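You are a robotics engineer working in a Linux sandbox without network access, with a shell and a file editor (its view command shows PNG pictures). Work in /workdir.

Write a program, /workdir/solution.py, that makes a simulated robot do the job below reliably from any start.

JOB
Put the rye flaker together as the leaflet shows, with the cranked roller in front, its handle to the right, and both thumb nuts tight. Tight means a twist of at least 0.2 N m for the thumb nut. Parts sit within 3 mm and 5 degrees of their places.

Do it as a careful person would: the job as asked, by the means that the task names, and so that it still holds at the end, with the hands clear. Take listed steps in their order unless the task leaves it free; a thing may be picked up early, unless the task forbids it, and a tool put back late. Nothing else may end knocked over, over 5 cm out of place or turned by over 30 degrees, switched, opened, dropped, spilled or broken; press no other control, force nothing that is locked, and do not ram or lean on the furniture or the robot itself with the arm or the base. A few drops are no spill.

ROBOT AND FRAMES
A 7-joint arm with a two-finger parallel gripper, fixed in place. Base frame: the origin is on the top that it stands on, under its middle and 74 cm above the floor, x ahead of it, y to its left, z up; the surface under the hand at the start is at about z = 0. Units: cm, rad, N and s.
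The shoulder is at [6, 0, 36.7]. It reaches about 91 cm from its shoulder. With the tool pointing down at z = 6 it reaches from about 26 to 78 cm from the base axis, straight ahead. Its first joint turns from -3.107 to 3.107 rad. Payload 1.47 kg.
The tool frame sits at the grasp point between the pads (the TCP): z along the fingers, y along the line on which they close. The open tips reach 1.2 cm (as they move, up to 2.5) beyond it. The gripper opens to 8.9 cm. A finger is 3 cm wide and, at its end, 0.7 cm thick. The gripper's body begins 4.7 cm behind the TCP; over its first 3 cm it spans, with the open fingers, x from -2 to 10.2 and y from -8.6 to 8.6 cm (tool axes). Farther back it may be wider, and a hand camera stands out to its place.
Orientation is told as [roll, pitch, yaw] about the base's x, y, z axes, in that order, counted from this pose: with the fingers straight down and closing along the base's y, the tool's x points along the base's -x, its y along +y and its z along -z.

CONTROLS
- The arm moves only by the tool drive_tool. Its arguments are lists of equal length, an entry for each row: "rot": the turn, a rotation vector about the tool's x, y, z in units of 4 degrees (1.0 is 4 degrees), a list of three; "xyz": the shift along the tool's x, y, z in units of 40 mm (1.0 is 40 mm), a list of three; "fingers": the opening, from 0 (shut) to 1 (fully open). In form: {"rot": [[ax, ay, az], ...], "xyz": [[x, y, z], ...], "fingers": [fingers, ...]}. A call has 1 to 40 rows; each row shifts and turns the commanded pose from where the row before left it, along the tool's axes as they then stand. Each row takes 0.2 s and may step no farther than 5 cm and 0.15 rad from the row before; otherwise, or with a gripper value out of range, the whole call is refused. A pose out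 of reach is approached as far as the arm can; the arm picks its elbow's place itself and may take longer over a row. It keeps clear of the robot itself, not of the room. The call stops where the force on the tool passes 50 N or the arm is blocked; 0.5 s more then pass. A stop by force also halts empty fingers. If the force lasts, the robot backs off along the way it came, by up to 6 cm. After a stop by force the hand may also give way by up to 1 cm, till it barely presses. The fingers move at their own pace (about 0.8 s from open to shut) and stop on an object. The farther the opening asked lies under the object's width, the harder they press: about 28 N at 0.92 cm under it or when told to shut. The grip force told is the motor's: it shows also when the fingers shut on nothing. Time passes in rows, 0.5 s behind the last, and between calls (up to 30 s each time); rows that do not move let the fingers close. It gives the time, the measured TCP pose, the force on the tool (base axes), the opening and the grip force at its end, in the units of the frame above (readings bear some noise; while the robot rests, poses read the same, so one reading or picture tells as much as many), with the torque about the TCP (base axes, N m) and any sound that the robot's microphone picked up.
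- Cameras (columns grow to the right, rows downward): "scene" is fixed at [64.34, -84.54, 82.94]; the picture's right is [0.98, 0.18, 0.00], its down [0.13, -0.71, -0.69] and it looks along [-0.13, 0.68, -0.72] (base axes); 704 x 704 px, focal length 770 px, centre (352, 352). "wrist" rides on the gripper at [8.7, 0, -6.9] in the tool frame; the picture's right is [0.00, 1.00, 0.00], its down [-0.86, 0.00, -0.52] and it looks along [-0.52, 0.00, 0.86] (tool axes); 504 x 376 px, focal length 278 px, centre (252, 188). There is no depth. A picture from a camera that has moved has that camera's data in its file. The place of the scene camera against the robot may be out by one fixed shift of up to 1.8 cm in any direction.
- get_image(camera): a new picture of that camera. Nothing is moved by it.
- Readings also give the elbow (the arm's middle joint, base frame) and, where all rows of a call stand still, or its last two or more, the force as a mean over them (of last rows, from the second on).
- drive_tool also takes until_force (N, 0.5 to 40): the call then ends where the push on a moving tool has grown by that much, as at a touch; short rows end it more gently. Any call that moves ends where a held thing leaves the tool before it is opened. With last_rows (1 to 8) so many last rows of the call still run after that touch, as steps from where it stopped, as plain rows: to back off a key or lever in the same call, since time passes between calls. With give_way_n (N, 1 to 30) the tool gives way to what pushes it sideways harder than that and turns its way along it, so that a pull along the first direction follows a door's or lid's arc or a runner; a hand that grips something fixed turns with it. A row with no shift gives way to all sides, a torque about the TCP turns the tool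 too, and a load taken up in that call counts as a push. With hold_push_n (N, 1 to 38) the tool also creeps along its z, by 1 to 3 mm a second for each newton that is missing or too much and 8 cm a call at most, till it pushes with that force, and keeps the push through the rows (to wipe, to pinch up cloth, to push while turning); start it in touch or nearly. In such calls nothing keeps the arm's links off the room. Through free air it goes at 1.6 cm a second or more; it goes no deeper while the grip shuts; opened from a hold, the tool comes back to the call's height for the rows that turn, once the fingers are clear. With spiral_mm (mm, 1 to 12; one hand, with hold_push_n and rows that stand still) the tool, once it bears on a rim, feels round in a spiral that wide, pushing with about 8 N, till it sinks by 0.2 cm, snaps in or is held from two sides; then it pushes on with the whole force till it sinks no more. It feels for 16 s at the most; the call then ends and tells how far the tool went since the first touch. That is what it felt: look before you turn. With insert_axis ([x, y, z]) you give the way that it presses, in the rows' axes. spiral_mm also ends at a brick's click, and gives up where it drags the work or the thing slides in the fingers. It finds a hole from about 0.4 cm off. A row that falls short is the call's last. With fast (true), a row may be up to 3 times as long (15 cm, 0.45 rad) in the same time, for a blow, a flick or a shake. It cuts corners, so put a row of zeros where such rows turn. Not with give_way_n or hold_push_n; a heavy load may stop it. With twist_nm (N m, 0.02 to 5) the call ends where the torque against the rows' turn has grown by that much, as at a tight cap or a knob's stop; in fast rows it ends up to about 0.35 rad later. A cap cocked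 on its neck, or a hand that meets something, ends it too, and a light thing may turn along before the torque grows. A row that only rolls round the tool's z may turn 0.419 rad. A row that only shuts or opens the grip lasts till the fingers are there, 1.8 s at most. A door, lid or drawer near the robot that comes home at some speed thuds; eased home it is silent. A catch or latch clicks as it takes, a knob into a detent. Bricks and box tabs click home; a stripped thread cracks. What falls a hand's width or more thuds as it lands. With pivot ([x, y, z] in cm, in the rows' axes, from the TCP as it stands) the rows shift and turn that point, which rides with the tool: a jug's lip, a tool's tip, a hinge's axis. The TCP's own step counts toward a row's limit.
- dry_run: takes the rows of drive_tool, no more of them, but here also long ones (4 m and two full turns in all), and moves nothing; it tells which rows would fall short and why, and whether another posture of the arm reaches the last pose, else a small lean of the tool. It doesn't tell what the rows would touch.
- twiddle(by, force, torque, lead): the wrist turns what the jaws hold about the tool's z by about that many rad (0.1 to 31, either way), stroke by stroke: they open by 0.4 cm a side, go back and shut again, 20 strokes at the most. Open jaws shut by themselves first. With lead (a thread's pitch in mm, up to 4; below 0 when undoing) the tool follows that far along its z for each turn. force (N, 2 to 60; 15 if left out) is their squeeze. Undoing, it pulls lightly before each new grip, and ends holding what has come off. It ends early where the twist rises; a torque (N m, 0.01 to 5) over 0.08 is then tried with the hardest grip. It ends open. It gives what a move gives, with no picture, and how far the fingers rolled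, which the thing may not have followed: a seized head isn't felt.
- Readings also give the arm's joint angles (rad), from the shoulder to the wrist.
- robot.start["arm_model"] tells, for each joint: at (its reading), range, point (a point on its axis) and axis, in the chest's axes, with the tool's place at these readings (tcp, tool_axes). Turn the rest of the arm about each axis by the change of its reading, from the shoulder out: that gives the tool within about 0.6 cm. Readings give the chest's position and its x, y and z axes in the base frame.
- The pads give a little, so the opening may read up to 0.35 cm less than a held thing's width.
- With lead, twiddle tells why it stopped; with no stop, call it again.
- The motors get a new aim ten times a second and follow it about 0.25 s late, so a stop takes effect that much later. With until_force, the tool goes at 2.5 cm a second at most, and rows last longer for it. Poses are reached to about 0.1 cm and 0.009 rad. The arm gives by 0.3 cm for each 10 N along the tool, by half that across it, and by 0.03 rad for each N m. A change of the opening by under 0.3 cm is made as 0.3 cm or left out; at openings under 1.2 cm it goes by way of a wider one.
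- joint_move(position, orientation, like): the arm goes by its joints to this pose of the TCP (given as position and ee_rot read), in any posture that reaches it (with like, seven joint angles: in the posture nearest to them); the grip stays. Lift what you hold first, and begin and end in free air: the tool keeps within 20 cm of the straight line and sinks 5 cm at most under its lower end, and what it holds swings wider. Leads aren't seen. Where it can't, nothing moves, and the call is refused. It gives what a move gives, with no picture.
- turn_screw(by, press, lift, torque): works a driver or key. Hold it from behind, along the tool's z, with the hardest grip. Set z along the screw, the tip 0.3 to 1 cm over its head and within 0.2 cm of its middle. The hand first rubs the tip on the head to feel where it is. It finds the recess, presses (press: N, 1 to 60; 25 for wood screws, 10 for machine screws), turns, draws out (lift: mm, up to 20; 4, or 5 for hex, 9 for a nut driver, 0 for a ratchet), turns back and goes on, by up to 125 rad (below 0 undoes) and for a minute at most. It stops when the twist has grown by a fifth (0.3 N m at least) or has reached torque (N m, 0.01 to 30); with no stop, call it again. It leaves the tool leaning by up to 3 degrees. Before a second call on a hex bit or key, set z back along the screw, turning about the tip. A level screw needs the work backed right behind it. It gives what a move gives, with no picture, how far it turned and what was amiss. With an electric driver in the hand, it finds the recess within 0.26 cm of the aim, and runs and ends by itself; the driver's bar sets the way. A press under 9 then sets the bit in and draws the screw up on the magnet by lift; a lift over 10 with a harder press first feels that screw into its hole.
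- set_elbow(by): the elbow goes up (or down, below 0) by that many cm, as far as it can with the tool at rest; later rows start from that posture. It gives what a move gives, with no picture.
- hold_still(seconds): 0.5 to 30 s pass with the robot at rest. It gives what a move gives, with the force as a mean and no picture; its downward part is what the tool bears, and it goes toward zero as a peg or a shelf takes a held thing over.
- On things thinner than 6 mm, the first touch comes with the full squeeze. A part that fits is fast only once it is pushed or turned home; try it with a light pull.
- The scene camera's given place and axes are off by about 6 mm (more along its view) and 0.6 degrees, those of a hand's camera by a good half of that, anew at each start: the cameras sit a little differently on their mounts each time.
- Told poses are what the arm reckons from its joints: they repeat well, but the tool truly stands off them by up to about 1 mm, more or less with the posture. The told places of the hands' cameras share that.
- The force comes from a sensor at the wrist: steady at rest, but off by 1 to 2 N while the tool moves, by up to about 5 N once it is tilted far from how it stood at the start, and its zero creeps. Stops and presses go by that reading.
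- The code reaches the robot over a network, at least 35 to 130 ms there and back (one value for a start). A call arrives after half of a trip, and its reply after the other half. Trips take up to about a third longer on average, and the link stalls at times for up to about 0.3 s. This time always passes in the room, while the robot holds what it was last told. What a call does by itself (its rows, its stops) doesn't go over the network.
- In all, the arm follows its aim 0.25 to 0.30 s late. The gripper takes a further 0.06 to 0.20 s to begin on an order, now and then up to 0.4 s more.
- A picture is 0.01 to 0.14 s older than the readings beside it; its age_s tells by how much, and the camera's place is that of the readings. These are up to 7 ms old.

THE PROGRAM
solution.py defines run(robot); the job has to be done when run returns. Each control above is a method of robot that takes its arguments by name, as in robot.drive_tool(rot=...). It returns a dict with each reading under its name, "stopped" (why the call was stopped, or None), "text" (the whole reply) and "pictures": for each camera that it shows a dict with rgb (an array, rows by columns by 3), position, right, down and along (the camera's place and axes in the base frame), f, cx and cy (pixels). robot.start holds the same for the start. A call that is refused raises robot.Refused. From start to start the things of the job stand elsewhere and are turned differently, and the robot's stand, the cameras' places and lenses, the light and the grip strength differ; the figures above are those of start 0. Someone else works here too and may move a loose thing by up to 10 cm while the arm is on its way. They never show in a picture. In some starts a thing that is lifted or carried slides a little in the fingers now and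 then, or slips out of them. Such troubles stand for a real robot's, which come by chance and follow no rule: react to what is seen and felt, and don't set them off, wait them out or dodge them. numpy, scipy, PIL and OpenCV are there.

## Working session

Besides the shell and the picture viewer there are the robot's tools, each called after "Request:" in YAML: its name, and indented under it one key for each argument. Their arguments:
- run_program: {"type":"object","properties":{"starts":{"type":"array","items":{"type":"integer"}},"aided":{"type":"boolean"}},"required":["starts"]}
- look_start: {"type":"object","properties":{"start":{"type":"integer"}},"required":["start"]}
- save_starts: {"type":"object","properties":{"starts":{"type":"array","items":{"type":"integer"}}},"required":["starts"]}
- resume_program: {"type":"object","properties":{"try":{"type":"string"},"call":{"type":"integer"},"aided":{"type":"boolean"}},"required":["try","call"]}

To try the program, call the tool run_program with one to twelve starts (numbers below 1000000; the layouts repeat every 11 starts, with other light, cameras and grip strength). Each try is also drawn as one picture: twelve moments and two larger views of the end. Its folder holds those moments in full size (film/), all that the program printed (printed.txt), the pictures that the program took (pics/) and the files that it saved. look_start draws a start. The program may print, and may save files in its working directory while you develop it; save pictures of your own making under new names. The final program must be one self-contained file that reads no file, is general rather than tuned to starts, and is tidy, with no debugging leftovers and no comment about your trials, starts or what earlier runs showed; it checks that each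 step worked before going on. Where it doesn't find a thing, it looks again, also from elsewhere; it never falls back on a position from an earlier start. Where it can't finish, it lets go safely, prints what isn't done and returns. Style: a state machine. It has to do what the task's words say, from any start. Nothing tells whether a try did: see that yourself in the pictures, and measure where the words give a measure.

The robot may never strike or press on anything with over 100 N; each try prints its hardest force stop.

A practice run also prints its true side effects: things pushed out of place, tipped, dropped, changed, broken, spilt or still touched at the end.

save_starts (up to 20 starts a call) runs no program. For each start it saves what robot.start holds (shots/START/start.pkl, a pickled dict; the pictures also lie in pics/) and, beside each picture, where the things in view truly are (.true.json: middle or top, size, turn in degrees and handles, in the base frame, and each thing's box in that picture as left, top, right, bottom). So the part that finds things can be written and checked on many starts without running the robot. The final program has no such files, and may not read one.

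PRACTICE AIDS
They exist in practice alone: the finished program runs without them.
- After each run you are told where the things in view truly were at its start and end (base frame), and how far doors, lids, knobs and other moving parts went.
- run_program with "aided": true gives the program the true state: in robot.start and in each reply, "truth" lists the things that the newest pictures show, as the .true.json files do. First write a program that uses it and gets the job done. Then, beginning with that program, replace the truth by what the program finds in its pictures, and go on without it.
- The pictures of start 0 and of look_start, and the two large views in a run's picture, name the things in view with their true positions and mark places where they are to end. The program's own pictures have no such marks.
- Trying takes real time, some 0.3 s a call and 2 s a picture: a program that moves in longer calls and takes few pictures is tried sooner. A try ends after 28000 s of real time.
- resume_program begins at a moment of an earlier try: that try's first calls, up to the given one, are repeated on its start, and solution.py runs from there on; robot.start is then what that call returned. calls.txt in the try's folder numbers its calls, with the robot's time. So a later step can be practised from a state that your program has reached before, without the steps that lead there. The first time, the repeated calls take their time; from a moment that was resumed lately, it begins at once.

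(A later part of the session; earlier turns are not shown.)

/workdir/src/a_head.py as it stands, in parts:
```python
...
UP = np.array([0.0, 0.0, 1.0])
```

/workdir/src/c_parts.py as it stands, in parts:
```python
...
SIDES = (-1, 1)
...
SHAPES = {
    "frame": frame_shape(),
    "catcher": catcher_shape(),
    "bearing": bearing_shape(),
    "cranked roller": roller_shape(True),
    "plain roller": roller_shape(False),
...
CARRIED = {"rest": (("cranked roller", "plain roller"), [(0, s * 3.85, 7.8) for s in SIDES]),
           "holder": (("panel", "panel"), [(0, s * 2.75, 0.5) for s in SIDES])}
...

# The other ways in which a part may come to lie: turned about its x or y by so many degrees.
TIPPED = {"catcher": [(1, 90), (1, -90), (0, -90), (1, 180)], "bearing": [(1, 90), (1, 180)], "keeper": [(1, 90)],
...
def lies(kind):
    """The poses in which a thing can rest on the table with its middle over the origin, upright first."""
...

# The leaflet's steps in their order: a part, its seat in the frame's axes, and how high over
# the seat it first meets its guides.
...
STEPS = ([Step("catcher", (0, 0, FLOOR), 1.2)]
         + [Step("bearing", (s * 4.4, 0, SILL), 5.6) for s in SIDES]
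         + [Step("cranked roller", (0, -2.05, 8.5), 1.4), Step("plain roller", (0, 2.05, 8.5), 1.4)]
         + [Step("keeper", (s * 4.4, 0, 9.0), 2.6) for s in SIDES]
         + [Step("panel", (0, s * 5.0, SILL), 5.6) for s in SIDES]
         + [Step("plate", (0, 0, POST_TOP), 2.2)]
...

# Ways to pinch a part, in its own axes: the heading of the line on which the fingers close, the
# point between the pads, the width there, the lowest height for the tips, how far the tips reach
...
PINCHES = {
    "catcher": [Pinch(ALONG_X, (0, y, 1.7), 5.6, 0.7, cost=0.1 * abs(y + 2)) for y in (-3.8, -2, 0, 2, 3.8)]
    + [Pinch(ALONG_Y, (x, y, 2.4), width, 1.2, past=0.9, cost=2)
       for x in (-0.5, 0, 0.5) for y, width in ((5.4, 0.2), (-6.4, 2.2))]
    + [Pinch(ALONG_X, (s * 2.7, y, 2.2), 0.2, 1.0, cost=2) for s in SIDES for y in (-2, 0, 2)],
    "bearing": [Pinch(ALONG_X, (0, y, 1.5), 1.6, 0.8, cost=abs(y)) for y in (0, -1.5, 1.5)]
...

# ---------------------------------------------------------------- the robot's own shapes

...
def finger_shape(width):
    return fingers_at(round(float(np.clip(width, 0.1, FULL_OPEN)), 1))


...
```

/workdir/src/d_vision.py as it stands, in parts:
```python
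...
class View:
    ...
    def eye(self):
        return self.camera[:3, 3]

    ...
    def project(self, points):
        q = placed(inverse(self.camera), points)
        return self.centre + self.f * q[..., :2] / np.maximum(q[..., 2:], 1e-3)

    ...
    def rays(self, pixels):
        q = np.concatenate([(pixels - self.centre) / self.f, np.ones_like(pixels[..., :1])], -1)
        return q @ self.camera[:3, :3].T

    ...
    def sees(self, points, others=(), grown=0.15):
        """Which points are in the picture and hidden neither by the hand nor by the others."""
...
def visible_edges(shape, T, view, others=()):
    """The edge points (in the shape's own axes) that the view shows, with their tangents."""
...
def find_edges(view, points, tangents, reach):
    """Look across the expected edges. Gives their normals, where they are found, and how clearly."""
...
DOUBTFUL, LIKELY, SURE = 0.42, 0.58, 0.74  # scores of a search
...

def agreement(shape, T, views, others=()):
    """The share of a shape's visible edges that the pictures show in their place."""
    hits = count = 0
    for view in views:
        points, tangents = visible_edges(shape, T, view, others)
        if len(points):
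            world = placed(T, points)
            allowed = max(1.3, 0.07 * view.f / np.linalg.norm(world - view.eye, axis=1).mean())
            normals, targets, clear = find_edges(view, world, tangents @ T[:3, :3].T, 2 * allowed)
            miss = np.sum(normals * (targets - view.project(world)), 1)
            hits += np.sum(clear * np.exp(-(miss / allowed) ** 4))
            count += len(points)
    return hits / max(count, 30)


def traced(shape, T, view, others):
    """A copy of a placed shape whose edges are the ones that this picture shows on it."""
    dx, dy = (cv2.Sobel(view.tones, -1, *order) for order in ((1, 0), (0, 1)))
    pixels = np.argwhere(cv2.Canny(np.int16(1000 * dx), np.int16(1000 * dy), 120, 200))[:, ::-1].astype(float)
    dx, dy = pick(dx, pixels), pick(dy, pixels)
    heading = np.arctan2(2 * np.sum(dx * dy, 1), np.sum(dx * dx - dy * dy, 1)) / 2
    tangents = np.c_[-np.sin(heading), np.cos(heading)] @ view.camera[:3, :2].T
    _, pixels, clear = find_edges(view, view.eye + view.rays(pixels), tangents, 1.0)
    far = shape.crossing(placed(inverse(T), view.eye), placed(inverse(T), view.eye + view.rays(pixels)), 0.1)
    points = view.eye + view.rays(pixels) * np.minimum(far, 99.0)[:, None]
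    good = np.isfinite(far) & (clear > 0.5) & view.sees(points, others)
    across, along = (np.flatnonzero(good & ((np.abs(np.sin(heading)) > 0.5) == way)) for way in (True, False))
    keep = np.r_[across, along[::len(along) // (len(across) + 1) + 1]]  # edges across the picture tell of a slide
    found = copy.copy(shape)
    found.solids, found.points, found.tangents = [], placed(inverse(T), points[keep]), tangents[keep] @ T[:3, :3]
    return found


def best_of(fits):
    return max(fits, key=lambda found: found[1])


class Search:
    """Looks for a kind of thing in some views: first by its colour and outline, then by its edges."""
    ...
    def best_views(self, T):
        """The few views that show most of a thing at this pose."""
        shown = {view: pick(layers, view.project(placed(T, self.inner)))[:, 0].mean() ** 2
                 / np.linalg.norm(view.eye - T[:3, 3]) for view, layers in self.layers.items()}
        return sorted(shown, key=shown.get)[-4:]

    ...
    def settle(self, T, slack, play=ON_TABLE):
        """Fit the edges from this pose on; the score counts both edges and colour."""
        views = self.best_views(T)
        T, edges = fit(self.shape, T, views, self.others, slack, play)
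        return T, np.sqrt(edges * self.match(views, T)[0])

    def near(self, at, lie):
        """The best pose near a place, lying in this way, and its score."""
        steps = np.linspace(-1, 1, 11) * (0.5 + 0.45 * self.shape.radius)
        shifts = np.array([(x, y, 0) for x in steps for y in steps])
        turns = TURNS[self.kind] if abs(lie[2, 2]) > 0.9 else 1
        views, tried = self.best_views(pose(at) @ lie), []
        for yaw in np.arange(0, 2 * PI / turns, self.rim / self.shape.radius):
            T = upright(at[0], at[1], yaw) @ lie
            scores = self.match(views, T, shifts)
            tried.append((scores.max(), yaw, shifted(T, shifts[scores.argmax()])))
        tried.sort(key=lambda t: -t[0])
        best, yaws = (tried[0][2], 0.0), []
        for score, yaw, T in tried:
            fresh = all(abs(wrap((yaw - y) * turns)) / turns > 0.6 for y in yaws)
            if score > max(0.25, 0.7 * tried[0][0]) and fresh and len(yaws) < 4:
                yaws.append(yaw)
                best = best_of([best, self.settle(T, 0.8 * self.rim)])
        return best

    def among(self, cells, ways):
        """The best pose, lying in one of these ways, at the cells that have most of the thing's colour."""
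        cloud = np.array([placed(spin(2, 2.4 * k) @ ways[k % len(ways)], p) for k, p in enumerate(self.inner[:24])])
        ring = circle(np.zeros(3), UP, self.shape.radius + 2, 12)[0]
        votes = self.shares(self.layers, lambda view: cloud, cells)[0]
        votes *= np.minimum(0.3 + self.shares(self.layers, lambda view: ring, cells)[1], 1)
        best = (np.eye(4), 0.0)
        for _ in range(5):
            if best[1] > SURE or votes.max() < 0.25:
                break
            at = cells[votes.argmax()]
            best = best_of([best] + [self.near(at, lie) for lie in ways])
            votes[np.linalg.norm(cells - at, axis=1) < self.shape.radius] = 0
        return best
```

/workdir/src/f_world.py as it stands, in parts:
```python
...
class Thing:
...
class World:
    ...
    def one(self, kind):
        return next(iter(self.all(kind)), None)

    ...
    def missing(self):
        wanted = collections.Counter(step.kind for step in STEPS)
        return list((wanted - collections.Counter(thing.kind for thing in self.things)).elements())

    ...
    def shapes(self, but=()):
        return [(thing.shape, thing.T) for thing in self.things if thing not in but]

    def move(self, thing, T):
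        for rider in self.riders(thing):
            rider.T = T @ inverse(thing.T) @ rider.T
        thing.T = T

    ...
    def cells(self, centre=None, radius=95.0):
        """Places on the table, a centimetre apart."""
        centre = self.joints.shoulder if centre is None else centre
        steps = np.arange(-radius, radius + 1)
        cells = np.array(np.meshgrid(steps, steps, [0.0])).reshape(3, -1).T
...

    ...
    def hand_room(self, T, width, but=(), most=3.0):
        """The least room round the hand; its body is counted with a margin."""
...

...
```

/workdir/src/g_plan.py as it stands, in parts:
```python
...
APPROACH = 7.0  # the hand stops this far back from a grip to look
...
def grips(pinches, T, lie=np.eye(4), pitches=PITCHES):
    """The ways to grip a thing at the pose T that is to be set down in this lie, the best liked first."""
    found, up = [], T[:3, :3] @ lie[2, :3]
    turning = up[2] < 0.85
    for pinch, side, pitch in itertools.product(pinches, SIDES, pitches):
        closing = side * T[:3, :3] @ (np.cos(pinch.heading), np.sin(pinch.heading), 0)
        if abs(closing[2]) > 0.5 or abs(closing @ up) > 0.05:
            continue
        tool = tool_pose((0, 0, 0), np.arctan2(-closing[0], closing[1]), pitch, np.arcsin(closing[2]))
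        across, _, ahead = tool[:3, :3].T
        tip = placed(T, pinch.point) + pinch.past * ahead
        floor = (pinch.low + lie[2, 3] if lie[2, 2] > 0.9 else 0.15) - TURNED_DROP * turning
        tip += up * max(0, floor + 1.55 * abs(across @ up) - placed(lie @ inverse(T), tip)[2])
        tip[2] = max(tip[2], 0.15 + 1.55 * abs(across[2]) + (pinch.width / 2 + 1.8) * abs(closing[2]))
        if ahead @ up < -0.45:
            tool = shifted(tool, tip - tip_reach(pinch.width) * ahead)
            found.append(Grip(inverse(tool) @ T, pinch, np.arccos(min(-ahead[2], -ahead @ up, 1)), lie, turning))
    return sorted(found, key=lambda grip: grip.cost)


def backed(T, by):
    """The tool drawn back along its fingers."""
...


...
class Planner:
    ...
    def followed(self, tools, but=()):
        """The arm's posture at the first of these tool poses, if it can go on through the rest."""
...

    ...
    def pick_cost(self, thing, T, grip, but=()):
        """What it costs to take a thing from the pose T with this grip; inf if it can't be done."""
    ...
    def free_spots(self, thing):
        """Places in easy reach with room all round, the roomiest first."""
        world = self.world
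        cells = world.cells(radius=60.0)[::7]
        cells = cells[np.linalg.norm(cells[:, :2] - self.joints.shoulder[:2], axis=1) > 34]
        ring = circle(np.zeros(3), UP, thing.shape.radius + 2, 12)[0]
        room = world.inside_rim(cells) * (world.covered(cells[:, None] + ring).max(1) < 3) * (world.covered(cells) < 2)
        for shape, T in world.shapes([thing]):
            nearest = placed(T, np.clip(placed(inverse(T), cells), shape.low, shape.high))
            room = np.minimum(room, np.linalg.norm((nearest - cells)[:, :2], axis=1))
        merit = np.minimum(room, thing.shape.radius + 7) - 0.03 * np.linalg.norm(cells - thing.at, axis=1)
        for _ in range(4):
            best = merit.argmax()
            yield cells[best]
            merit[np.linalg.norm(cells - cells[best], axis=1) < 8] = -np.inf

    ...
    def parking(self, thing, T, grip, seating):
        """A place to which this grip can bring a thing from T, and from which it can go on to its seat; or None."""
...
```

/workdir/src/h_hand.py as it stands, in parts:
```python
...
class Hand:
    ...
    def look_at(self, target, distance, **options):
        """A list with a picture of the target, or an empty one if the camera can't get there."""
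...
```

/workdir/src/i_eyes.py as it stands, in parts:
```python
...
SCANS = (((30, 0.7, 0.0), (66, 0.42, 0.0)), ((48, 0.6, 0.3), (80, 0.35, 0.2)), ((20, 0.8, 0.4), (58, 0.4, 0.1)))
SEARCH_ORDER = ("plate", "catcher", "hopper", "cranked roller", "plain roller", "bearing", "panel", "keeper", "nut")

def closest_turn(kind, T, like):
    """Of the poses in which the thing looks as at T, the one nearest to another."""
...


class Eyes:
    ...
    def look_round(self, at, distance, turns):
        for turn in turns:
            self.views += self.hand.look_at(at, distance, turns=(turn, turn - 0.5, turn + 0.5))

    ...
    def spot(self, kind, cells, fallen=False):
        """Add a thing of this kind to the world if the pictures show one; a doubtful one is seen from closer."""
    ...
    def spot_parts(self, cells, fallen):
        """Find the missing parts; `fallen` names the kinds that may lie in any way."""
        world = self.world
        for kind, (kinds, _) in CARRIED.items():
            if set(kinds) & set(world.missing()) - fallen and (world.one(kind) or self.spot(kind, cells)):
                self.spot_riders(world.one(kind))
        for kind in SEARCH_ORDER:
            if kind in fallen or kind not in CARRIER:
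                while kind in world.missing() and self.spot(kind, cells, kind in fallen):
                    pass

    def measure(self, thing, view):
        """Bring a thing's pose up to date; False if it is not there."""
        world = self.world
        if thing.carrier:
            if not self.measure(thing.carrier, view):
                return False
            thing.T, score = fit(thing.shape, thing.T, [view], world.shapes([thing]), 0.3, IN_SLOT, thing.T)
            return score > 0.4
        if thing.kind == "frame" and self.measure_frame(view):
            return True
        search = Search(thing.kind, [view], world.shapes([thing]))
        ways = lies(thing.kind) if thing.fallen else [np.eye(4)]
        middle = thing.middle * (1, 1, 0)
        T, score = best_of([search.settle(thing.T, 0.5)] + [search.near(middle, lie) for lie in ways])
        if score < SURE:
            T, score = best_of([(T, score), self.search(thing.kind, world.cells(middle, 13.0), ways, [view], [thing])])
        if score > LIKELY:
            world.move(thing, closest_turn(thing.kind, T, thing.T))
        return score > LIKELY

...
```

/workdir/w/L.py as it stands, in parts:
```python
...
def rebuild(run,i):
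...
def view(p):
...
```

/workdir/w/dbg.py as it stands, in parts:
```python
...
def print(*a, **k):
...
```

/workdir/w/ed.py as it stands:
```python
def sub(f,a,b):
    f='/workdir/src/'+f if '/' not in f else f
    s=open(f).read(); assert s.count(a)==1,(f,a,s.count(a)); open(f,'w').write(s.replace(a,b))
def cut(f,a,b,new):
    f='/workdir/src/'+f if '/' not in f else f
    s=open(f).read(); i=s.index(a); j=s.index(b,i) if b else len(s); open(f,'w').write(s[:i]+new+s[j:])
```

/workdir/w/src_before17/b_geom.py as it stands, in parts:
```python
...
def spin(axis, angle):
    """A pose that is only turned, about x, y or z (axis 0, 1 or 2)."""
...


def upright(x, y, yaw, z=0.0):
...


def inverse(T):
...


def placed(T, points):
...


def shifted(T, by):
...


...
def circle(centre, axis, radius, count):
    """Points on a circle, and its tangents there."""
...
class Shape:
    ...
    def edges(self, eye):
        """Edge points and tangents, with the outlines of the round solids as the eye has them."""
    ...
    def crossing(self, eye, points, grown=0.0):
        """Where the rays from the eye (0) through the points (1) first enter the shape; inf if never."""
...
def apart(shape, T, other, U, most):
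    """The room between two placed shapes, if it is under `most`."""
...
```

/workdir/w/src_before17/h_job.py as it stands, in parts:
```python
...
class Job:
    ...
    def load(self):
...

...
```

```bash
cd /workdir && for r in 013_start3 014_start7; do echo "--- $r"; grep -n -B14 -A3 "has left the fingers" runs/$r/log.txt | cut -c1-230; done
cat > w/t30.py <<'E'
exec(open('/workdir/w/L.py').read())
sh,J,W,P=rebuild('018_start9',-1); W.unknown=8.5
vs=[view(p) for p in sh[16:21]]
S=Search('catcher',vs,W.shapes()); T,sc=S.among(W.cells((37.7,17.9),4),lies('catcher')); print(T,sc)
t=Thing('catcher',T); W.things.append(t)
seating=P.seating(t,STEPS[0]); print(len(seating))
for g in grips(PINCHES['catcher'],T):
    tool=g.tool(T)
    print('w%.1f p%d'%(g.width,np.degrees(np.arccos(-tool[2,2]))),placed(inverse(T),tool[:3,3]),'ik',P.followed([backed(tool,APPROACH),tool],(t,)) is not None,'self %.2f'%apart(finger_shape(g.width+.6),tool,t.shape,T,1.),'room %.2f'%W.hand_room(tool,g.opening,(t,)),'cost',P.pick_cost(t,T,g), P.parking(t,T,g,()) is not None)
E
python3 w/t30.py
```

```text
--- 013_start3
127-77 drive 7  t 149.7 [43.33 17.54 10.22] F [ 0.3  0.  -0.1] w 3.64 0.0 q   
128-78 picture 18
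129-    measure bearing True [-0.15 -0.05 -0.  ] 0.1 ERR [ 0.09  0.05 -0.02] 0.1
130-== take bearing bearing
131-79 drive 2  t 151.0 [43.19 17.49  7.85] F [-0.1 -0.1  0. ] w 3.64 0.0 q   
132-80 drive 9 {'until_force': 5.0} t 153.5 [43.18 17.48  3.34] F [0.4 0.  0. ] w 3.64 0.1 q   
133-81 drive 1  t 155.0 [43.16 17.47  3.31] F [0.8 0.1 0.1] w 1.61 28.2 q   
134-82 drive 2  t 156.1 [43.17 17.48  3.31] F [-0.3 -0.6  0.5] w 1.61 28.1 q   
135-83 picture 19
136-    fit bearing score 0.79 d [-0.09 -0.04  0.02] r [ 0.04 -0.81 -0.07]
137-    fit bearing score 0.86 d [-0.15 -0.03  0.08] r [ 0.08 -1.04 -0.12]
138-84 drive 4  t 157.8 [43.18 17.45  7.25] F [ 0.2 -0.1 -2.8] w 1.61 28.0 q   
139-== carry bearing bearing
140-85 drive 6  t 159.7 [43.14 17.34 17.1 ] F [ 0.2 -0.2 -0.4] w 0.49 0.1 q  stopped in row 5: the held thing left the tool; the commanded pose is now the measured one {'stopped in row 5': 'the held thing left the tool; the comman
141:>>> trouble: the bearing has left the fingers
142-== recover bearing bearing
143-86 drive 1  t 161.0 [43.17 17.35 17.11] F [ 0.2 -0.2 -0.1] w 3.6 0.1 q   
144-87 drive 2  t 162.1 [43.15 17.35 21.16] F [0.2 0.1 0. ] w 3.6 0.1 q   
--- 014_start7
268-164 drive 3  t 286.4 [ 16.04 -59.    10.31] F [0.7 0.3 0.2] w 3.56 0.0 q   
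269-165 picture 37
270-    measure bearing True [ 0.02 -0.04 -0.  ] 0.1 ERR [-0.14 -0.08 -0.  ] -0.8
271-== take bearing bearing
272-166 drive 2  t 287.7 [ 16.   -58.97   7.81] F [ 0.  -0.2  0.7] w 3.56 0.1 q   
273-167 drive 9 {'until_force': 5.0} t 290.1 [ 16.01 -58.96   3.28] F [0.4 0.4 0.7] w 3.56 0.1 q   
274-168 drive 1  t 291.3 [ 16.01 -58.96   3.28] F [0.4 1.3 2.1] w 1.6 21.1 q   
275-169 drive 2  t 292.3 [ 16.01 -58.96   3.28] F [0.2 0.  0.6] w 1.6 20.9 q   
276-170 picture 38
277-    fit bearing score 0.81 d [-0.08  0.03  0.  ] r [-0.   -0.74  0.07]
278-    fit bearing score 0.81 d [-0.11  0.02  0.02] r [ 0.   -0.86  0.12]
279-171 drive 4  t 293.8 [ 16.03 -58.98   7.25] F [ 0.2  0.5 -2.5] w 1.6 20.4 q   
280-== carry bearing bearing
281-172 drive 9  t 296.9 [ 15.64 -57.16  25.4 ] F [0.2 0.7 0.3] w 0.36 0.1 q  stopped in row 9: the held thing left the tool; the commanded pose is now the measured one {'heard': 'thud'}
282:>>> trouble: the bearing has left the fingers
283-== recover bearing bearing
284-173 drive 1  t 298.3 [ 15.63 -57.13  25.38] F [0.4 0.2 0.1] w 3.56 0.0 q   
285-174 drive 2  t 299.3 [ 15.63 -57.11  29.38] F [0.4 0.6 0.1] w 3.56 0.0 q   
[[-0.    0.9  -0.44 37.7 ]
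 [-0.   -0.44 -0.9  17.9 ]
 [-1.   -0.    0.    2.8 ]
 [ 0.    0.    0.    1.  ]] 0.8829301447444897
16
w0.2 p45 [-1.6  5.4  3.5] ik False self -0.10 room 0.10 cost inf True
w0.2 p45 [-1.6  5.4  3.5] ik False self -0.10 room 0.10 cost inf True
w2.2 p45 [-1.63 -6.4   3.53] ik False self -0.10 room -0.64 cost inf True
w2.2 p45 [-1.63 -6.4   3.53] ik False self -0.10 room 1.66 cost inf True
w0.2 p45 [-1.1  5.4  3.5] ik False self -0.10 room -0.24 cost inf True
w0.2 p45 [-1.1  5.4  3.5] ik False self -0.10 room -0.24 cost inf True
w2.2 p45 [-1.13 -6.4   3.53] ik False self -0.10 room -0.78 cost inf True
w2.2 p45 [-1.13 -6.4   3.53] ik False self -0.10 room 1.16 cost inf True
w0.2 p45 [-0.6  5.4  3.5] ik False self -0.03 room -0.39 cost inf True
w0.2 p45 [-0.6  5.4  3.5] ik False self -0.03 room -0.39 cost inf True
w2.2 p45 [-0.63 -6.4   3.53] ik False self -0.03 room -0.92 cost inf True
w2.2 p45 [-0.63 -6.4   3.53] ik False self -0.03 room 0.66 cost inf True
w0.2 p38 [-1.72  5.4   3.35] ik False self -0.10 room 0.27 cost inf True
w0.2 p38 [-1.72  5.4   3.35] ik False self -0.10 room 0.27 cost inf False
w2.2 p38 [-1.76 -6.4   3.38] ik False self -0.10 room 0.61 cost inf True
w2.2 p38 [-1.76 -6.4   3.38] ik False self -0.10 room 1.74 cost inf False
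w0.2 p38 [-1.22  5.4   3.35] ik False self -0.10 room 0.20 cost inf True
w0.2 p38 [-1.22  5.4   3.35] ik False self -0.10 room 0.20 cost inf False
w2.2 p38 [-1.26 -6.4   3.38] ik False self -0.10 room 0.19 cost inf True
w2.2 p38 [-1.26 -6.4   3.38] ik False self -0.10 room 1.24 cost inf False
w0.2 p38 [-0.72  5.4   3.35] ik False self -0.10 room 0.11 cost inf True
w0.2 p38 [-0.72  5.4   3.35] ik False self -0.10 room 0.11 cost inf False
w2.2 p38 [-0.76 -6.4   3.38] ik False self -0.10 room -0.20 cost inf True
w2.2 p38 [-0.76 -6.4   3.38] ik False self -0.10 room 0.74 cost inf False
w0.2 p52 [-1.45  5.4   3.62] ik False self -0.10 room -0.34 cost inf True
w2.2 p52 [-1.48 -6.4   3.66] ik False self -0.10 room 1.28 cost inf True
w0.2 p52 [-0.95  5.4   3.62] ik False self -0.09 room -0.41 cost inf True
w2.2 p52 [-0.98 -6.4   3.66] ik False self -0.09 room 0.94 cost inf True
w0.2 p52 [-0.45  5.4   3.62] ik False self 0.28 room -0.40 cost inf True
w2.2 p52 [-0.48 -6.4   3.66] ik False self 0.26 room 0.58 cost inf True
w0.2 p30 [-1.84  5.4   3.17] ik True self -0.10 room 0.74 cost inf True
w2.2 p30 [-1.88 -6.4   3.2 ] ik False self -0.10 room 1.84 cost inf True
w0.2 p30 [-1.34  5.4   3.17] ik True self -0.10 room 0.31 cost inf True
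w2.2 p30 [-1.38 -6.4   3.2 ] ik False self -0.10 room 1.36 cost inf True
w0.2 p30 [-0.84  5.4   3.17] ik True self -0.10 room 0.20 cost inf True
w2.2 p30 [-0.88 -6.4   3.2 ] ik False self -0.10 room 0.86 cost inf True
w0.2 p30 [-1.84  5.4   3.17] ik True self -0.10 room 0.74 cost inf False
w2.2 p30 [-1.88 -6.4   3.2 ] ik False self -0.10 room 1.86 cost inf False
w0.2 p30 [-1.34  5.4   3.17] ik True self -0.10 room 0.31 cost inf False
w2.2 p30 [-1.38 -6.4   3.2 ] ik False self -0.10 room 1.36 cost inf False
w0.2 p30 [-0.84  5.4   3.17] ik True self -0.10 room 0.20 cost inf False
w2.2 p30 [-0.88 -6.4   3.2 ] ik False self -0.10 room 0.86 cost inf False
w0.2 p60 [-1.27  5.4   3.74] ik False self -0.10 room -0.40 cost inf True
w2.2 p60 [-1.3  -6.4   3.78] ik False self -0.10 room 0.18 cost inf True
w0.2 p60 [-0.77  5.4   3.74] ik False self 0.21 room -0.41 cost inf True
w2.2 p60 [-0.8  -6.4   3.78] ik False self 0.20 room -0.16 cost inf True
w0.2 p60 [-0.27  5.4   3.74] ik False self 0.28 room -0.41 cost inf True
w2.2 p60 [-0.3  -6.4   3.78] ik False self 0.28 room -0.58 cost inf True
```

```bash
cd /workdir && for r in 018_start4 018_start3 018_start2; do echo "--- $r"; grep -E "picture|among (bearing|catcher)|measure (bearing|catcher)|!!|== find|== park" runs/$r/log.txt | awk '/picture/{p=$3;next}{print "p" p, $0}' | cut -c1-130 | sed -n '/!! drop/,$p' | head -42; done; python3 - <<'E'
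import pickle
sh=pickle.load(open('/workdir/runs/018_start4/shots.pkl','rb'))
print([t for t in sh[-1]['truth']][:2])
E
```

```text
--- 018_start4
p18 !! drop catcher [76.95 26.46 13.46]
p18 == find catcher catcher
p21     among catcher 0.93 [78.88 26.02  3.39] up -1.00
p23     among catcher 0.90 [78.78 26.17 -0.01] up 1.00
p24     measure catcher True [0.   0.02 0.  ] 0.1 ERR [-0.07  0.01 -0.  ] 0.7 tilt 0.0/0
p30     measure bearing True [ 0.13  0.01 -0.  ] 0.1 ERR [ 0.05  0.01 -0.02] 0.3 tilt 0.0/0
p32 !! drop bearing [47.74 30.23 13.48]
p32 == find bearing bearing
p35     among bearing 0.94 [48.41 29.1   3.  ] up -1.00
p37     among bearing 0.95 [48.4  29.09  3.  ] up -1.00
p38     among bearing 0.86 [61.12 19.28 -0.  ] up 1.00
p38     measure bearing True [ 2.78 -5.05 -0.  ] 2.7 ERR [ 0.08 -0.   -0.  ] 0.7 tilt 0.0/0
p39     among bearing 0.86 [62.48 16.5  -0.  ] up 1.00
p39     measure bearing True [ 1.36 -2.78  0.  ] 2.5 ERR [ 0.11 -0.06 -0.  ] 0.2 tilt 0.0/0
p40     measure bearing True [-0.02  0.   -0.  ] 0.1 ERR [ 0.11 -0.04 -0.01] 0.0 tilt 0.0/0
p46     measure bearing True [-0.01 -0.   -3.  ] 180.0 ERR [-0.01 -0.01 -0.01] -0.0 tilt 0.0/0
p47     measure bearing True [0.01 0.02 3.  ] 180.0 ERR [-0.    0.01  0.  ] 0.2 tilt 180.0/0
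p48     measure bearing True [ 0.01 -0.02 -3.  ] 180.0 ERR [-0.   -0.01 -0.  ] 0.1 tilt 0.0/0
p49     measure bearing True [-0.01  0.01  3.  ] 180.0 ERR [0.01 0.01 0.  ] 0.2 tilt 180.0/0
p50     measure bearing True [ 0.01 -0.   -3.  ] 180.0 ERR [ 0.  0. -0.] 0.2 tilt 0.0/0
p51     measure bearing True [0.   0.01 3.  ] 180.0 ERR [-0.01  0.01  0.  ] 0.2 tilt 180.0/0
p52     measure bearing True [-0.01 -0.05 -3.  ] 180.0 ERR [-0.02 -0.03 -0.01] 0.2 tilt 0.0/0
p53     measure bearing True [-0.    0.03 -0.  ] 0.1 ERR [-0.01 -0.01 -0.01] 0.1 tilt 0.0/0
p61 !! drop cranked roller [ 41.43 -12.95  17.99]
p61 == find cranked roller cranked roller
--- 018_start3
p17 !! drop catcher [46.69 61.75 13.3 ]
p17 == find catcher catcher
p20     among catcher 0.86 [48.04 63.02 -0.  ] up 1.00
p22     among catcher 0.88 [48.01 63.01 -0.01] up 1.00
p23     measure catcher True [-0.08  0.01  0.  ] 0.1 ERR [-0.06  0.12 -0.  ] 0.7 tilt 0.0/0
p29     measure bearing True [-0.07 -0.04 -0.  ] 0.1 ERR [ 0.14 -0.02 -0.03] 0.1 tilt 0.0/0
p31     among bearing 0.82 [35.52 18.46 -0.  ] up 1.00
p31     measure bearing True [-7.75  0.94  0.03] 0.2 ERR [ 0.1  -0.09 -0.  ] 1.0 tilt 0.0/0
p32     measure bearing True [-0.04  0.12 -0.  ] 0.0 ERR [ 0.07  0.03 -0.02] 0.2 tilt 0.0/0
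p34 !! drop bearing [18.66 34.44 13.48]
p34 == find bearing bearing
p37     among bearing 0.88 [19.44 31.53  3.  ] up -1.00
p39     among bearing 0.95 [19.44 31.52  3.  ] up -1.00
p40     measure bearing True [ 0.    0.05 -0.  ] 0.2 ERR [ 0.15 -0.08 -0.01] 0.7 tilt 0.0/0
p46     measure bearing True [-0.02  0.03 -3.01] 180.0 ERR [-0.06 -0.13 -0.01] 1.0 tilt 0.0/0
p47     measure bearing True [-0.04 -0.01  0.01] 0.4 ERR [-0.02 -0.14 -0.  ] 0.7 tilt 0.0/0
p55 !! drop cranked roller [38.32  4.96 17.96]
p55 == find cranked roller cranked roller
--- 018_start2
p16 !! drop catcher [47.43 13.95 13.04]
p16 == find catcher catcher
p19     among catcher 0.90 [47.04 11.99 -0.  ] up 1.00
p21     among catcher 0.91 [47.05 12.   -0.01] up 1.00
p22     measure catcher True [ 0. -0. -0.] 0.1 ERR [ 0.05  0.05 -0.01] -0.2 tilt 0.0/0
p28     measure bearing True [ 0.03 -0.01 -0.  ] 0.3 ERR [-0.04 -0.02 -0.01] 0.2 tilt 0.0/0
p30 !! drop bearing [48.11 26.86 13.49]
p30 == find bearing bearing
p33     among bearing 0.87 [47.24 28.63  0.8 ] up 0.00
p35     among bearing 0.88 [47.22 28.61  0.8 ] up 0.00
p36     measure bearing True [ 0.01  0.   -0.  ] 0.1 ERR [ 0.01  0.05 -0.02] 0.4 tilt 0.0/0
p42     measure bearing True [ 0.   -0.06 -0.01] 0.7 ERR [ 0.01  0.05 -0.06] 23.6 tilt 90.0/90
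p44 == park bearing bearing
p46     measure bearing True [ 0.    0.03 -0.  ] 0.3 ERR [-0.02  0.09 -0.  ] -0.0 tilt 0.0/0
p54 !! drop cranked roller [ 39.18 -14.27  17.96]
p54 == find cranked roller cranked roller
[{'name': 'flaker frame', 'centre': [55.2, 2.5, 6.9], 'size': [12.0, 18.5, 13.8], 'yaw': 49.0, 'tilt': 0, 'foot_top_z': [0.0, 13.8]}, {'name': 'enamel catcher', 'centre': [54.3, 3.3, 3.1], 'size': [5.6, 13.0, 3.4], 'yaw': 49.0, 'tilt': 0, 'foot_top_z': [1.4, 4.8]}]
```

```bash
cd /workdir && cat > w/t31.py <<'E'
exec(open('/workdir/w/L.py').read())
def evid(shape,T,views,others):
    hits=count=0
    for view in views:
        points,tangents=visible_edges(shape,T,view,others)
        if len(points):
            world=placed(T,points)
            allowed=max(1.3,0.07*view.f/np.linalg.norm(world-view.eye,axis=1).mean())
            normals,targets,clear=find_edges(view,world,tangents@T[:3,:3].T,2*allowed)
            miss=np.sum(normals*(targets-view.project(world)),1)
            h=clear*np.exp(-(miss/allowed)**4)
            px=np.unique(np.round(view.project(world)/3),axis=0)
            hits+=h.sum(); count+=len(h)
    return hits,count
def expl(shape,T,views,others):
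    ok=n=0
    for view in views:
        dx,dy=(cv2.Sobel(view.tones,-1,*o) for o in((1,0),(0,1)))
        pixels=np.argwhere(cv2.Canny(np.int16(1000*dx),np.int16(1000*dy),120,200))[:,::-1].astype(float)
        far=shape.crossing(placed(inverse(T),view.eye),placed(inverse(T),view.eye+view.rays(pixels)),0.15)
        pts=view.eye+view.rays(pixels)*np.minimum(far,99)[:,None]
        pixels=pixels[np.isfinite(far)&view.sees(pts,others)]
        P,_=visible_edges(shape,T,view,others)
        if len(P) and len(pixels):
            q=view.project(placed(T,P)); d=np.linalg.norm(pixels[:,None]-q,axis=2).min(1)
            allowed=max(1.5,0.12*view.f/np.linalg.norm(T[:3,3]-view.eye))
            ok+=np.sum(d<allowed); n+=len(d)
    return ok/max(n,1)
for run,kind,idx,at in (('018_start4','bearing',[[33,34,35],[36,37],[46],[47],[48],[49]],(48.4,29.1)),('018_start4','catcher',[[19,20,21],[22,23],[24]],(78.8,26.1)),('018_start3','bearing',[[35,36,37],[38,39],[46],[47]],(19.44,31.5))):
    sh=load(run+'/')
    for ii in idx:
        vs=[view(sh[i]) for i in ii]; others=[(SHAPES[k],T) for k,T in sh[ii[-1]]['things'] if np.linalg.norm(T[:2,3]-at)>3]
        S=Search(kind,vs,others); print(run,kind,ii,end=' ')
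        for lie in lies(kind):
            T,sc=S.near(np.r_[at,0],lie); h,c=evid(S.shape,T,vs,others)
            print('| up%.0f %.2f h%d/%d x%.2f'%(T[2,2],sc,h,c,expl(S.shape,T,vs,others)),end=' ')
        print()
E
python3 w/t31.py; python3 w/show.py 018_start4 36,37,46,47 1.5 raw
```

```text
018_start4 bearing [33, 34, 35] | up1 0.91 h512/556 x0.92 | up-0 0.39 h190/679 x0.39 | up-1 0.94 h360/367 x0.67 
018_start4 bearing [36, 37] | up1 0.92 h329/360 x0.85 | up0 0.39 h150/434 x0.40 | up-1 0.95 h242/244 x0.66 
018_start4 bearing [46] | up1 0.89 h314/343 x0.89 | up-0 0.48 h85/280 x0.55 | up-1 0.74 h202/294 x0.67 
018_start4 bearing [47] | up1 0.80 h181/209 x0.64 | up0 0.43 h93/283 x0.44 | up-1 0.82 h121/136 x0.47 
018_start4 bearing [48] | up1 0.87 h298/343 x0.86 | up0 0.49 h88/280 x0.56 | up-1 0.71 h184/294 x0.66 
018_start4 bearing [49] | up1 0.82 h182/208 x0.69 | up-0 0.38 h79/272 x0.32 | up-1 0.85 h122/136 x0.48 
018_start4 catcher [19, 20, 21] | up1 0.88 h593/792 x0.47 | up0 0.57 h170/351 x0.24 | up-0 0.50 h196/351 x0.30 | up0 0.39 h70/186 x0.18 | up-1 0.93 h392/460 x0.32 
018_start4 catcher [22, 23] | up1 0.89 h420/528 x0.39 | up0 0.46 h110/235 x0.18 | up0 0.48 h117/234 x0.23 | up-0 0.37 h50/130 x0.16 | up-1 0.78 h190/304 x0.21 
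018_start4 catcher [24] | up1 0.78 h169/232 x0.20 | up0 0.42 h32/83 x0.13 | up0 0.41 h32/87 x0.13 | up-0 0.41 h23/62 x0.04 | up-1 0.58 h54/137 x0.15 
018_start3 bearing [35, 36, 37] | up1 0.88 h542/626 x0.88 | up0 0.47 h316/795 x0.50 | up-1 0.88 h387/446 x0.67 
018_start3 bearing [38, 39] | up1 0.92 h341/360 x0.84 | up0 0.39 h121/434 x0.37 | up-1 0.94 h242/244 x0.61 
018_start3 bearing [46] | up1 0.89 h319/344 x0.89 | up-0 0.53 h105/280 x0.60 | up-1 0.73 h201/294 x0.67 
018_start3 bearing [47] | up1 0.71 h125/218 x0.46 | up0 0.37 h84/272 x0.33 | up-1 0.71 h102/177 x0.41 
```

View /workdir/w/a.png

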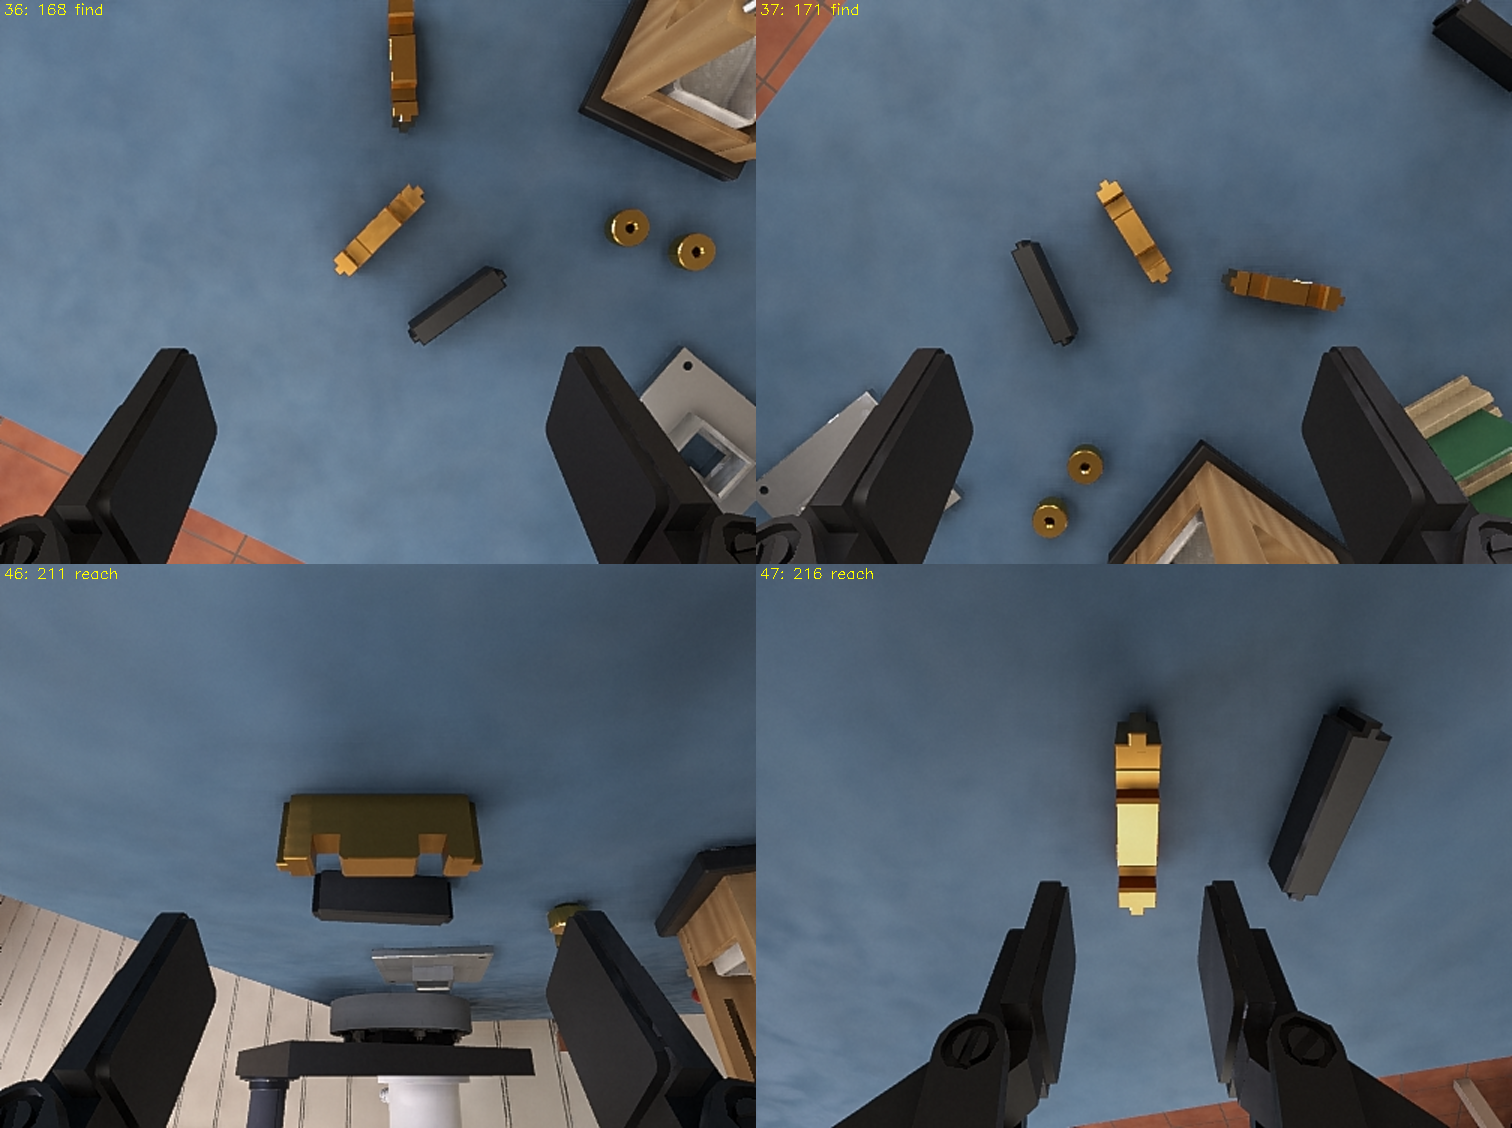

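```bash
cd /workdir && cp -r src w/src_before19 && cat > w/e8.py <<'E'
exec(open('/workdir/w/ed.py').read())
# evidence among lies
cut('d_vision.py','def agreement(','def traced(','''def tally(shape, T, views, others):
    """How many of a shape's edge points the pictures show in their place, and how many they should."""
    hits = count = 0
    for view in views:
        points, tangents = visible_edges(shape, T, view, others)
        if len(points):
            world = placed(T, points)
            allowed = max(1.3, 0.07 * view.f / np.linalg.norm(world - view.eye, axis=1).mean())
            normals, targets, clear = find_edges(view, world, tangents @ T[:3, :3].T, 2 * allowed)
            miss = np.sum(normals * (targets - view.project(world)), 1)
            hits += np.sum(clear * np.exp(-(miss / allowed) ** 4))
            count += len(points)
    return hits, count


def agreement(shape, T, views, others=()):
    hits, count = tally(shape, T, views, others)
    return hits / max(count, 30)


''')
sub('d_vision.py','''    def near(self, at, lie):''','''    def likeliest(self, fits):
        """The best of some fits; of those that are nearly as good, the one that accounts for most edges."""
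        T, score = best_of(fits)
        views, close = self.best_views(T), [found for found in fits if found[1] >= 0.85 * score]
        return max(close, key=lambda found: np.dot(tally(self.shape, found[0], views, self.others), (2, -1)))

    def near(self, at, lie):''')
sub('d_vision.py','''best = best_of([best] + [self.near(at, lie) for lie in ways])''','''best = best_of([best, self.likeliest([self.near(at, lie) for lie in ways])])''')
sub('i_eyes.py','''        T, score = best_of([search.settle(thing.T, 0.5)] + [search.near(middle, lie) for lie in ways])''','''        T, score = search.likeliest([search.settle(thing.T, 0.5)] + [search.near(middle, lie) for lie in ways])''')
sub('i_eyes.py','''self.hand.look_at(at, distance, turns=(turn, turn - 0.5, turn + 0.5))''','''self.hand.look_at(at, distance, turns=(turn, turn - 0.5, turn + 0.5), pitches=SLANTS)''')
sub('i_eyes.py','''SEARCH_ORDER =''','''SLANTS = (0.1, 0.3, 0.5, 0.7, 0.9)  # pitches of the hand for a look from the side
SEARCH_ORDER =''')
sub('i_eyes.py','''        world = self.world
        for kind in CARRIED[carrier.kind][0]:
''','''        world = self.world
        search = Search(carrier.kind, self.views, world.shapes([carrier]))
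        T, score = search.likeliest([search.settle(carrier.T, 1.0), search.near(carrier.at, np.eye(4))])
        if score > LIKELY:
            world.move(carrier, closest_turn(carrier.kind, T, carrier.T))
        for kind in CARRIED[carrier.kind][0]:
''')
sub('i_eyes.py','''            if set(kinds) & set(world.missing()) - fallen and (world.one(kind) or self.spot(kind, cells)):
''','''            if set(kinds) & set(world.missing()) and (world.one(kind) or self.spot(kind, cells)):
''')
# lies with ranks, pinches along any axis
cut('c_parts.py','# The other ways in which a part may come to lie',"# The leaflet's steps",'''# The other ways in which a part may come to lie: turned about its x or y by so many degrees, and
# how many times it has to be taken and turned from there till it is upright.
TIPPED = {"catcher": [(0, -90, 1), (1, 90, 2), (1, -90, 2), (1, 180, 2)],
          "bearing": [(1, 90, 1), (1, 180, 2)], "keeper": [(1, 90, 1)], "panel": [(0, 90, 1)],
          "cranked roller": [(0, 78.7, 1), (0, -78.7, 1)], "nut": [(1, 90, 1), (1, 180, 2)],
          "hopper": [(1, 75.6, 1), (0, 64.4, 1), (0, 180, 2)]}


def lies(kind, under=3):
    """The poses in which a thing can rest on the table with its middle over the origin, upright first.

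    Those are left out that take `under` turns or more to set upright.
    """
    shape, found = SHAPES[kind], []
    for axis, angle, turns in [(0, 0, 0)] * (kind not in ("cranked roller", "panel")) + TIPPED.get(kind, []):
        turn = spin(axis, np.radians(angle))
        x, y, _ = placed(turn, shape.middle)
        found += [shifted(turn, (-x, -y, -placed(turn, shape.corners)[:, 2].min()))] * (turns < under)
    return found


''')
cut('c_parts.py','# Ways to pinch a part','# ---------------------------------------------------------------- the robot','''# Ways to pinch a part, in its own axes: the line on which the fingers close, the point between the
# pads, the width there, the lowest height for the tips on the upright part, how far the tips reach
# past the point, and how much less this way is liked.
Pinch = collections.namedtuple("Pinch", "closing point width low past cost", defaults=(1.2, 0.0))
ALONG_X, ALONG_Y, ALONG_Z = np.eye(3)
DRUM_ENDS = Pinch(ALONG_X, (0, 0, 0), 3.0, -9, past=-1.0, cost=0.3)
DRUM = Pinch(ALONG_Y, (0, 0, 0), 4.0, -1.4, past=1.4)
PINCHES = {
    "catcher": [Pinch(ALONG_X, (0, y, 1.7), 5.6, 0.7, cost=0.1 * abs(y + 2)) for y in (-3.8, -2, 0, 2, 3.8)]
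    + [Pinch(ALONG_X, (s * 2.7, y, 2.2), 0.2, 1.0, cost=2) for s in SIDES for y in (-2, 0, 2)]
    + [Pinch(ALONG_Z, (s * 2.3, y, 1.7), 3.4, 0, cost=1) for s in SIDES for y in (-3.5, -1.5, 0.5)],
    "bearing": [Pinch(ALONG_X, (0, y, 1.5), 1.6, 0.8, cost=abs(y)) for y in (0, -1.5, 1.5)]
    + [Pinch(ALONG_Y, (0, 0, 1.5), 7.9, 0.4, cost=2), Pinch(ALONG_Z, (0, 0, 1.5), 3.0, 0, cost=1)],
    "cranked roller": [DRUM, DRUM_ENDS, Pinch(ALONG_Z, (0, 0, 0), 4.0, 0, past=1.4, cost=1)],
    "plain roller": [DRUM, DRUM_ENDS],
    "keeper": [Pinch(ALONG_X, (0, y, 1.25), 1.6, 0.7, cost=abs(y)) for y in (0, -1.5, 1.5)]
    + [Pinch(ALONG_Y, (0, 0, 1.25), 7.9, 0.3, cost=2)]
    + [Pinch(ALONG_Z, (0, y, 1.25), 2.5, 0, cost=1 + 0.3 * abs(y)) for y in (0, -2, 2)],
    "panel": [Pinch(ALONG_Y, (x, 0, 4.9), 0.4, 4.05, cost=abs(x)) for x in (0, -1.5, 1.5)]
    + [Pinch(ALONG_X, (0, 0, 3.6), 7.9, 2.6, cost=2)]
    + [Pinch(ALONG_Z, (x, 0, 2.8), 5.6, 0, cost=1 + 0.3 * abs(x)) for x in (0, -2, 2)],
    "plate": [Pinch(ALONG_X, (0, 0, 1.5), 3.9, 1.0), Pinch(ALONG_Y, (0, 0, 1.5), 5.3, 1.0, cost=0.1)],
    "nut": [Pinch(across, (0, 0, 1.0), 2.6, 0.35) for across in circle(np.zeros(3), UP, 1.0, 12)[0][:6]],
    "hopper": [Pinch(ALONG_X, (0, y, 5.9), 5.54, 4.7, cost=0.5 * abs(y)) for y in (0, -2, 2)]
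    + [Pinch(ALONG_Y, (0, s * 4.52, 6.3), 0.1, 5.3, cost=2) for s in SIDES]
    + [Pinch(ALONG_Y, (x, s * 4.52, 6.5), 0.1, 5.3, past=0.0, cost=3) for s in SIDES for x in (-1.2, -0.7, 0.7, 1.2)]
    + [Pinch(ALONG_X, (s * 2.72, y, 6.3), 0.1, 5.3, cost=2) for s in SIDES for y in (-2, 0, 2)],
}

''')
sub('g_plan.py','''        closing = side * T[:3, :3] @ (np.cos(pinch.heading), np.sin(pinch.heading), 0)
''','''        closing = side * T[:3, :3] @ pinch.closing
''')
E
python3 w/e8.py; cat runs/018_start3/calls.txt | head -3; grep -n "def grips" -A22 src/g_plan.py | head -5
```

```text
1 1.0 s drive_tool
2 1.8 s drive_tool
3 2.7 s drive_tool
29:def grips(pinches, T, lie=np.eye(4), pitches=PITCHES):
30-    """The ways to grip a thing at the pose T that is to be set down in this lie, the best liked first."""
31-    found, up = [], T[:3, :3] @ lie[2, :3]
32-    turning = up[2] < 0.85
33-    for pinch, side, pitch in itertools.product(pinches, SIDES, pitches):
```

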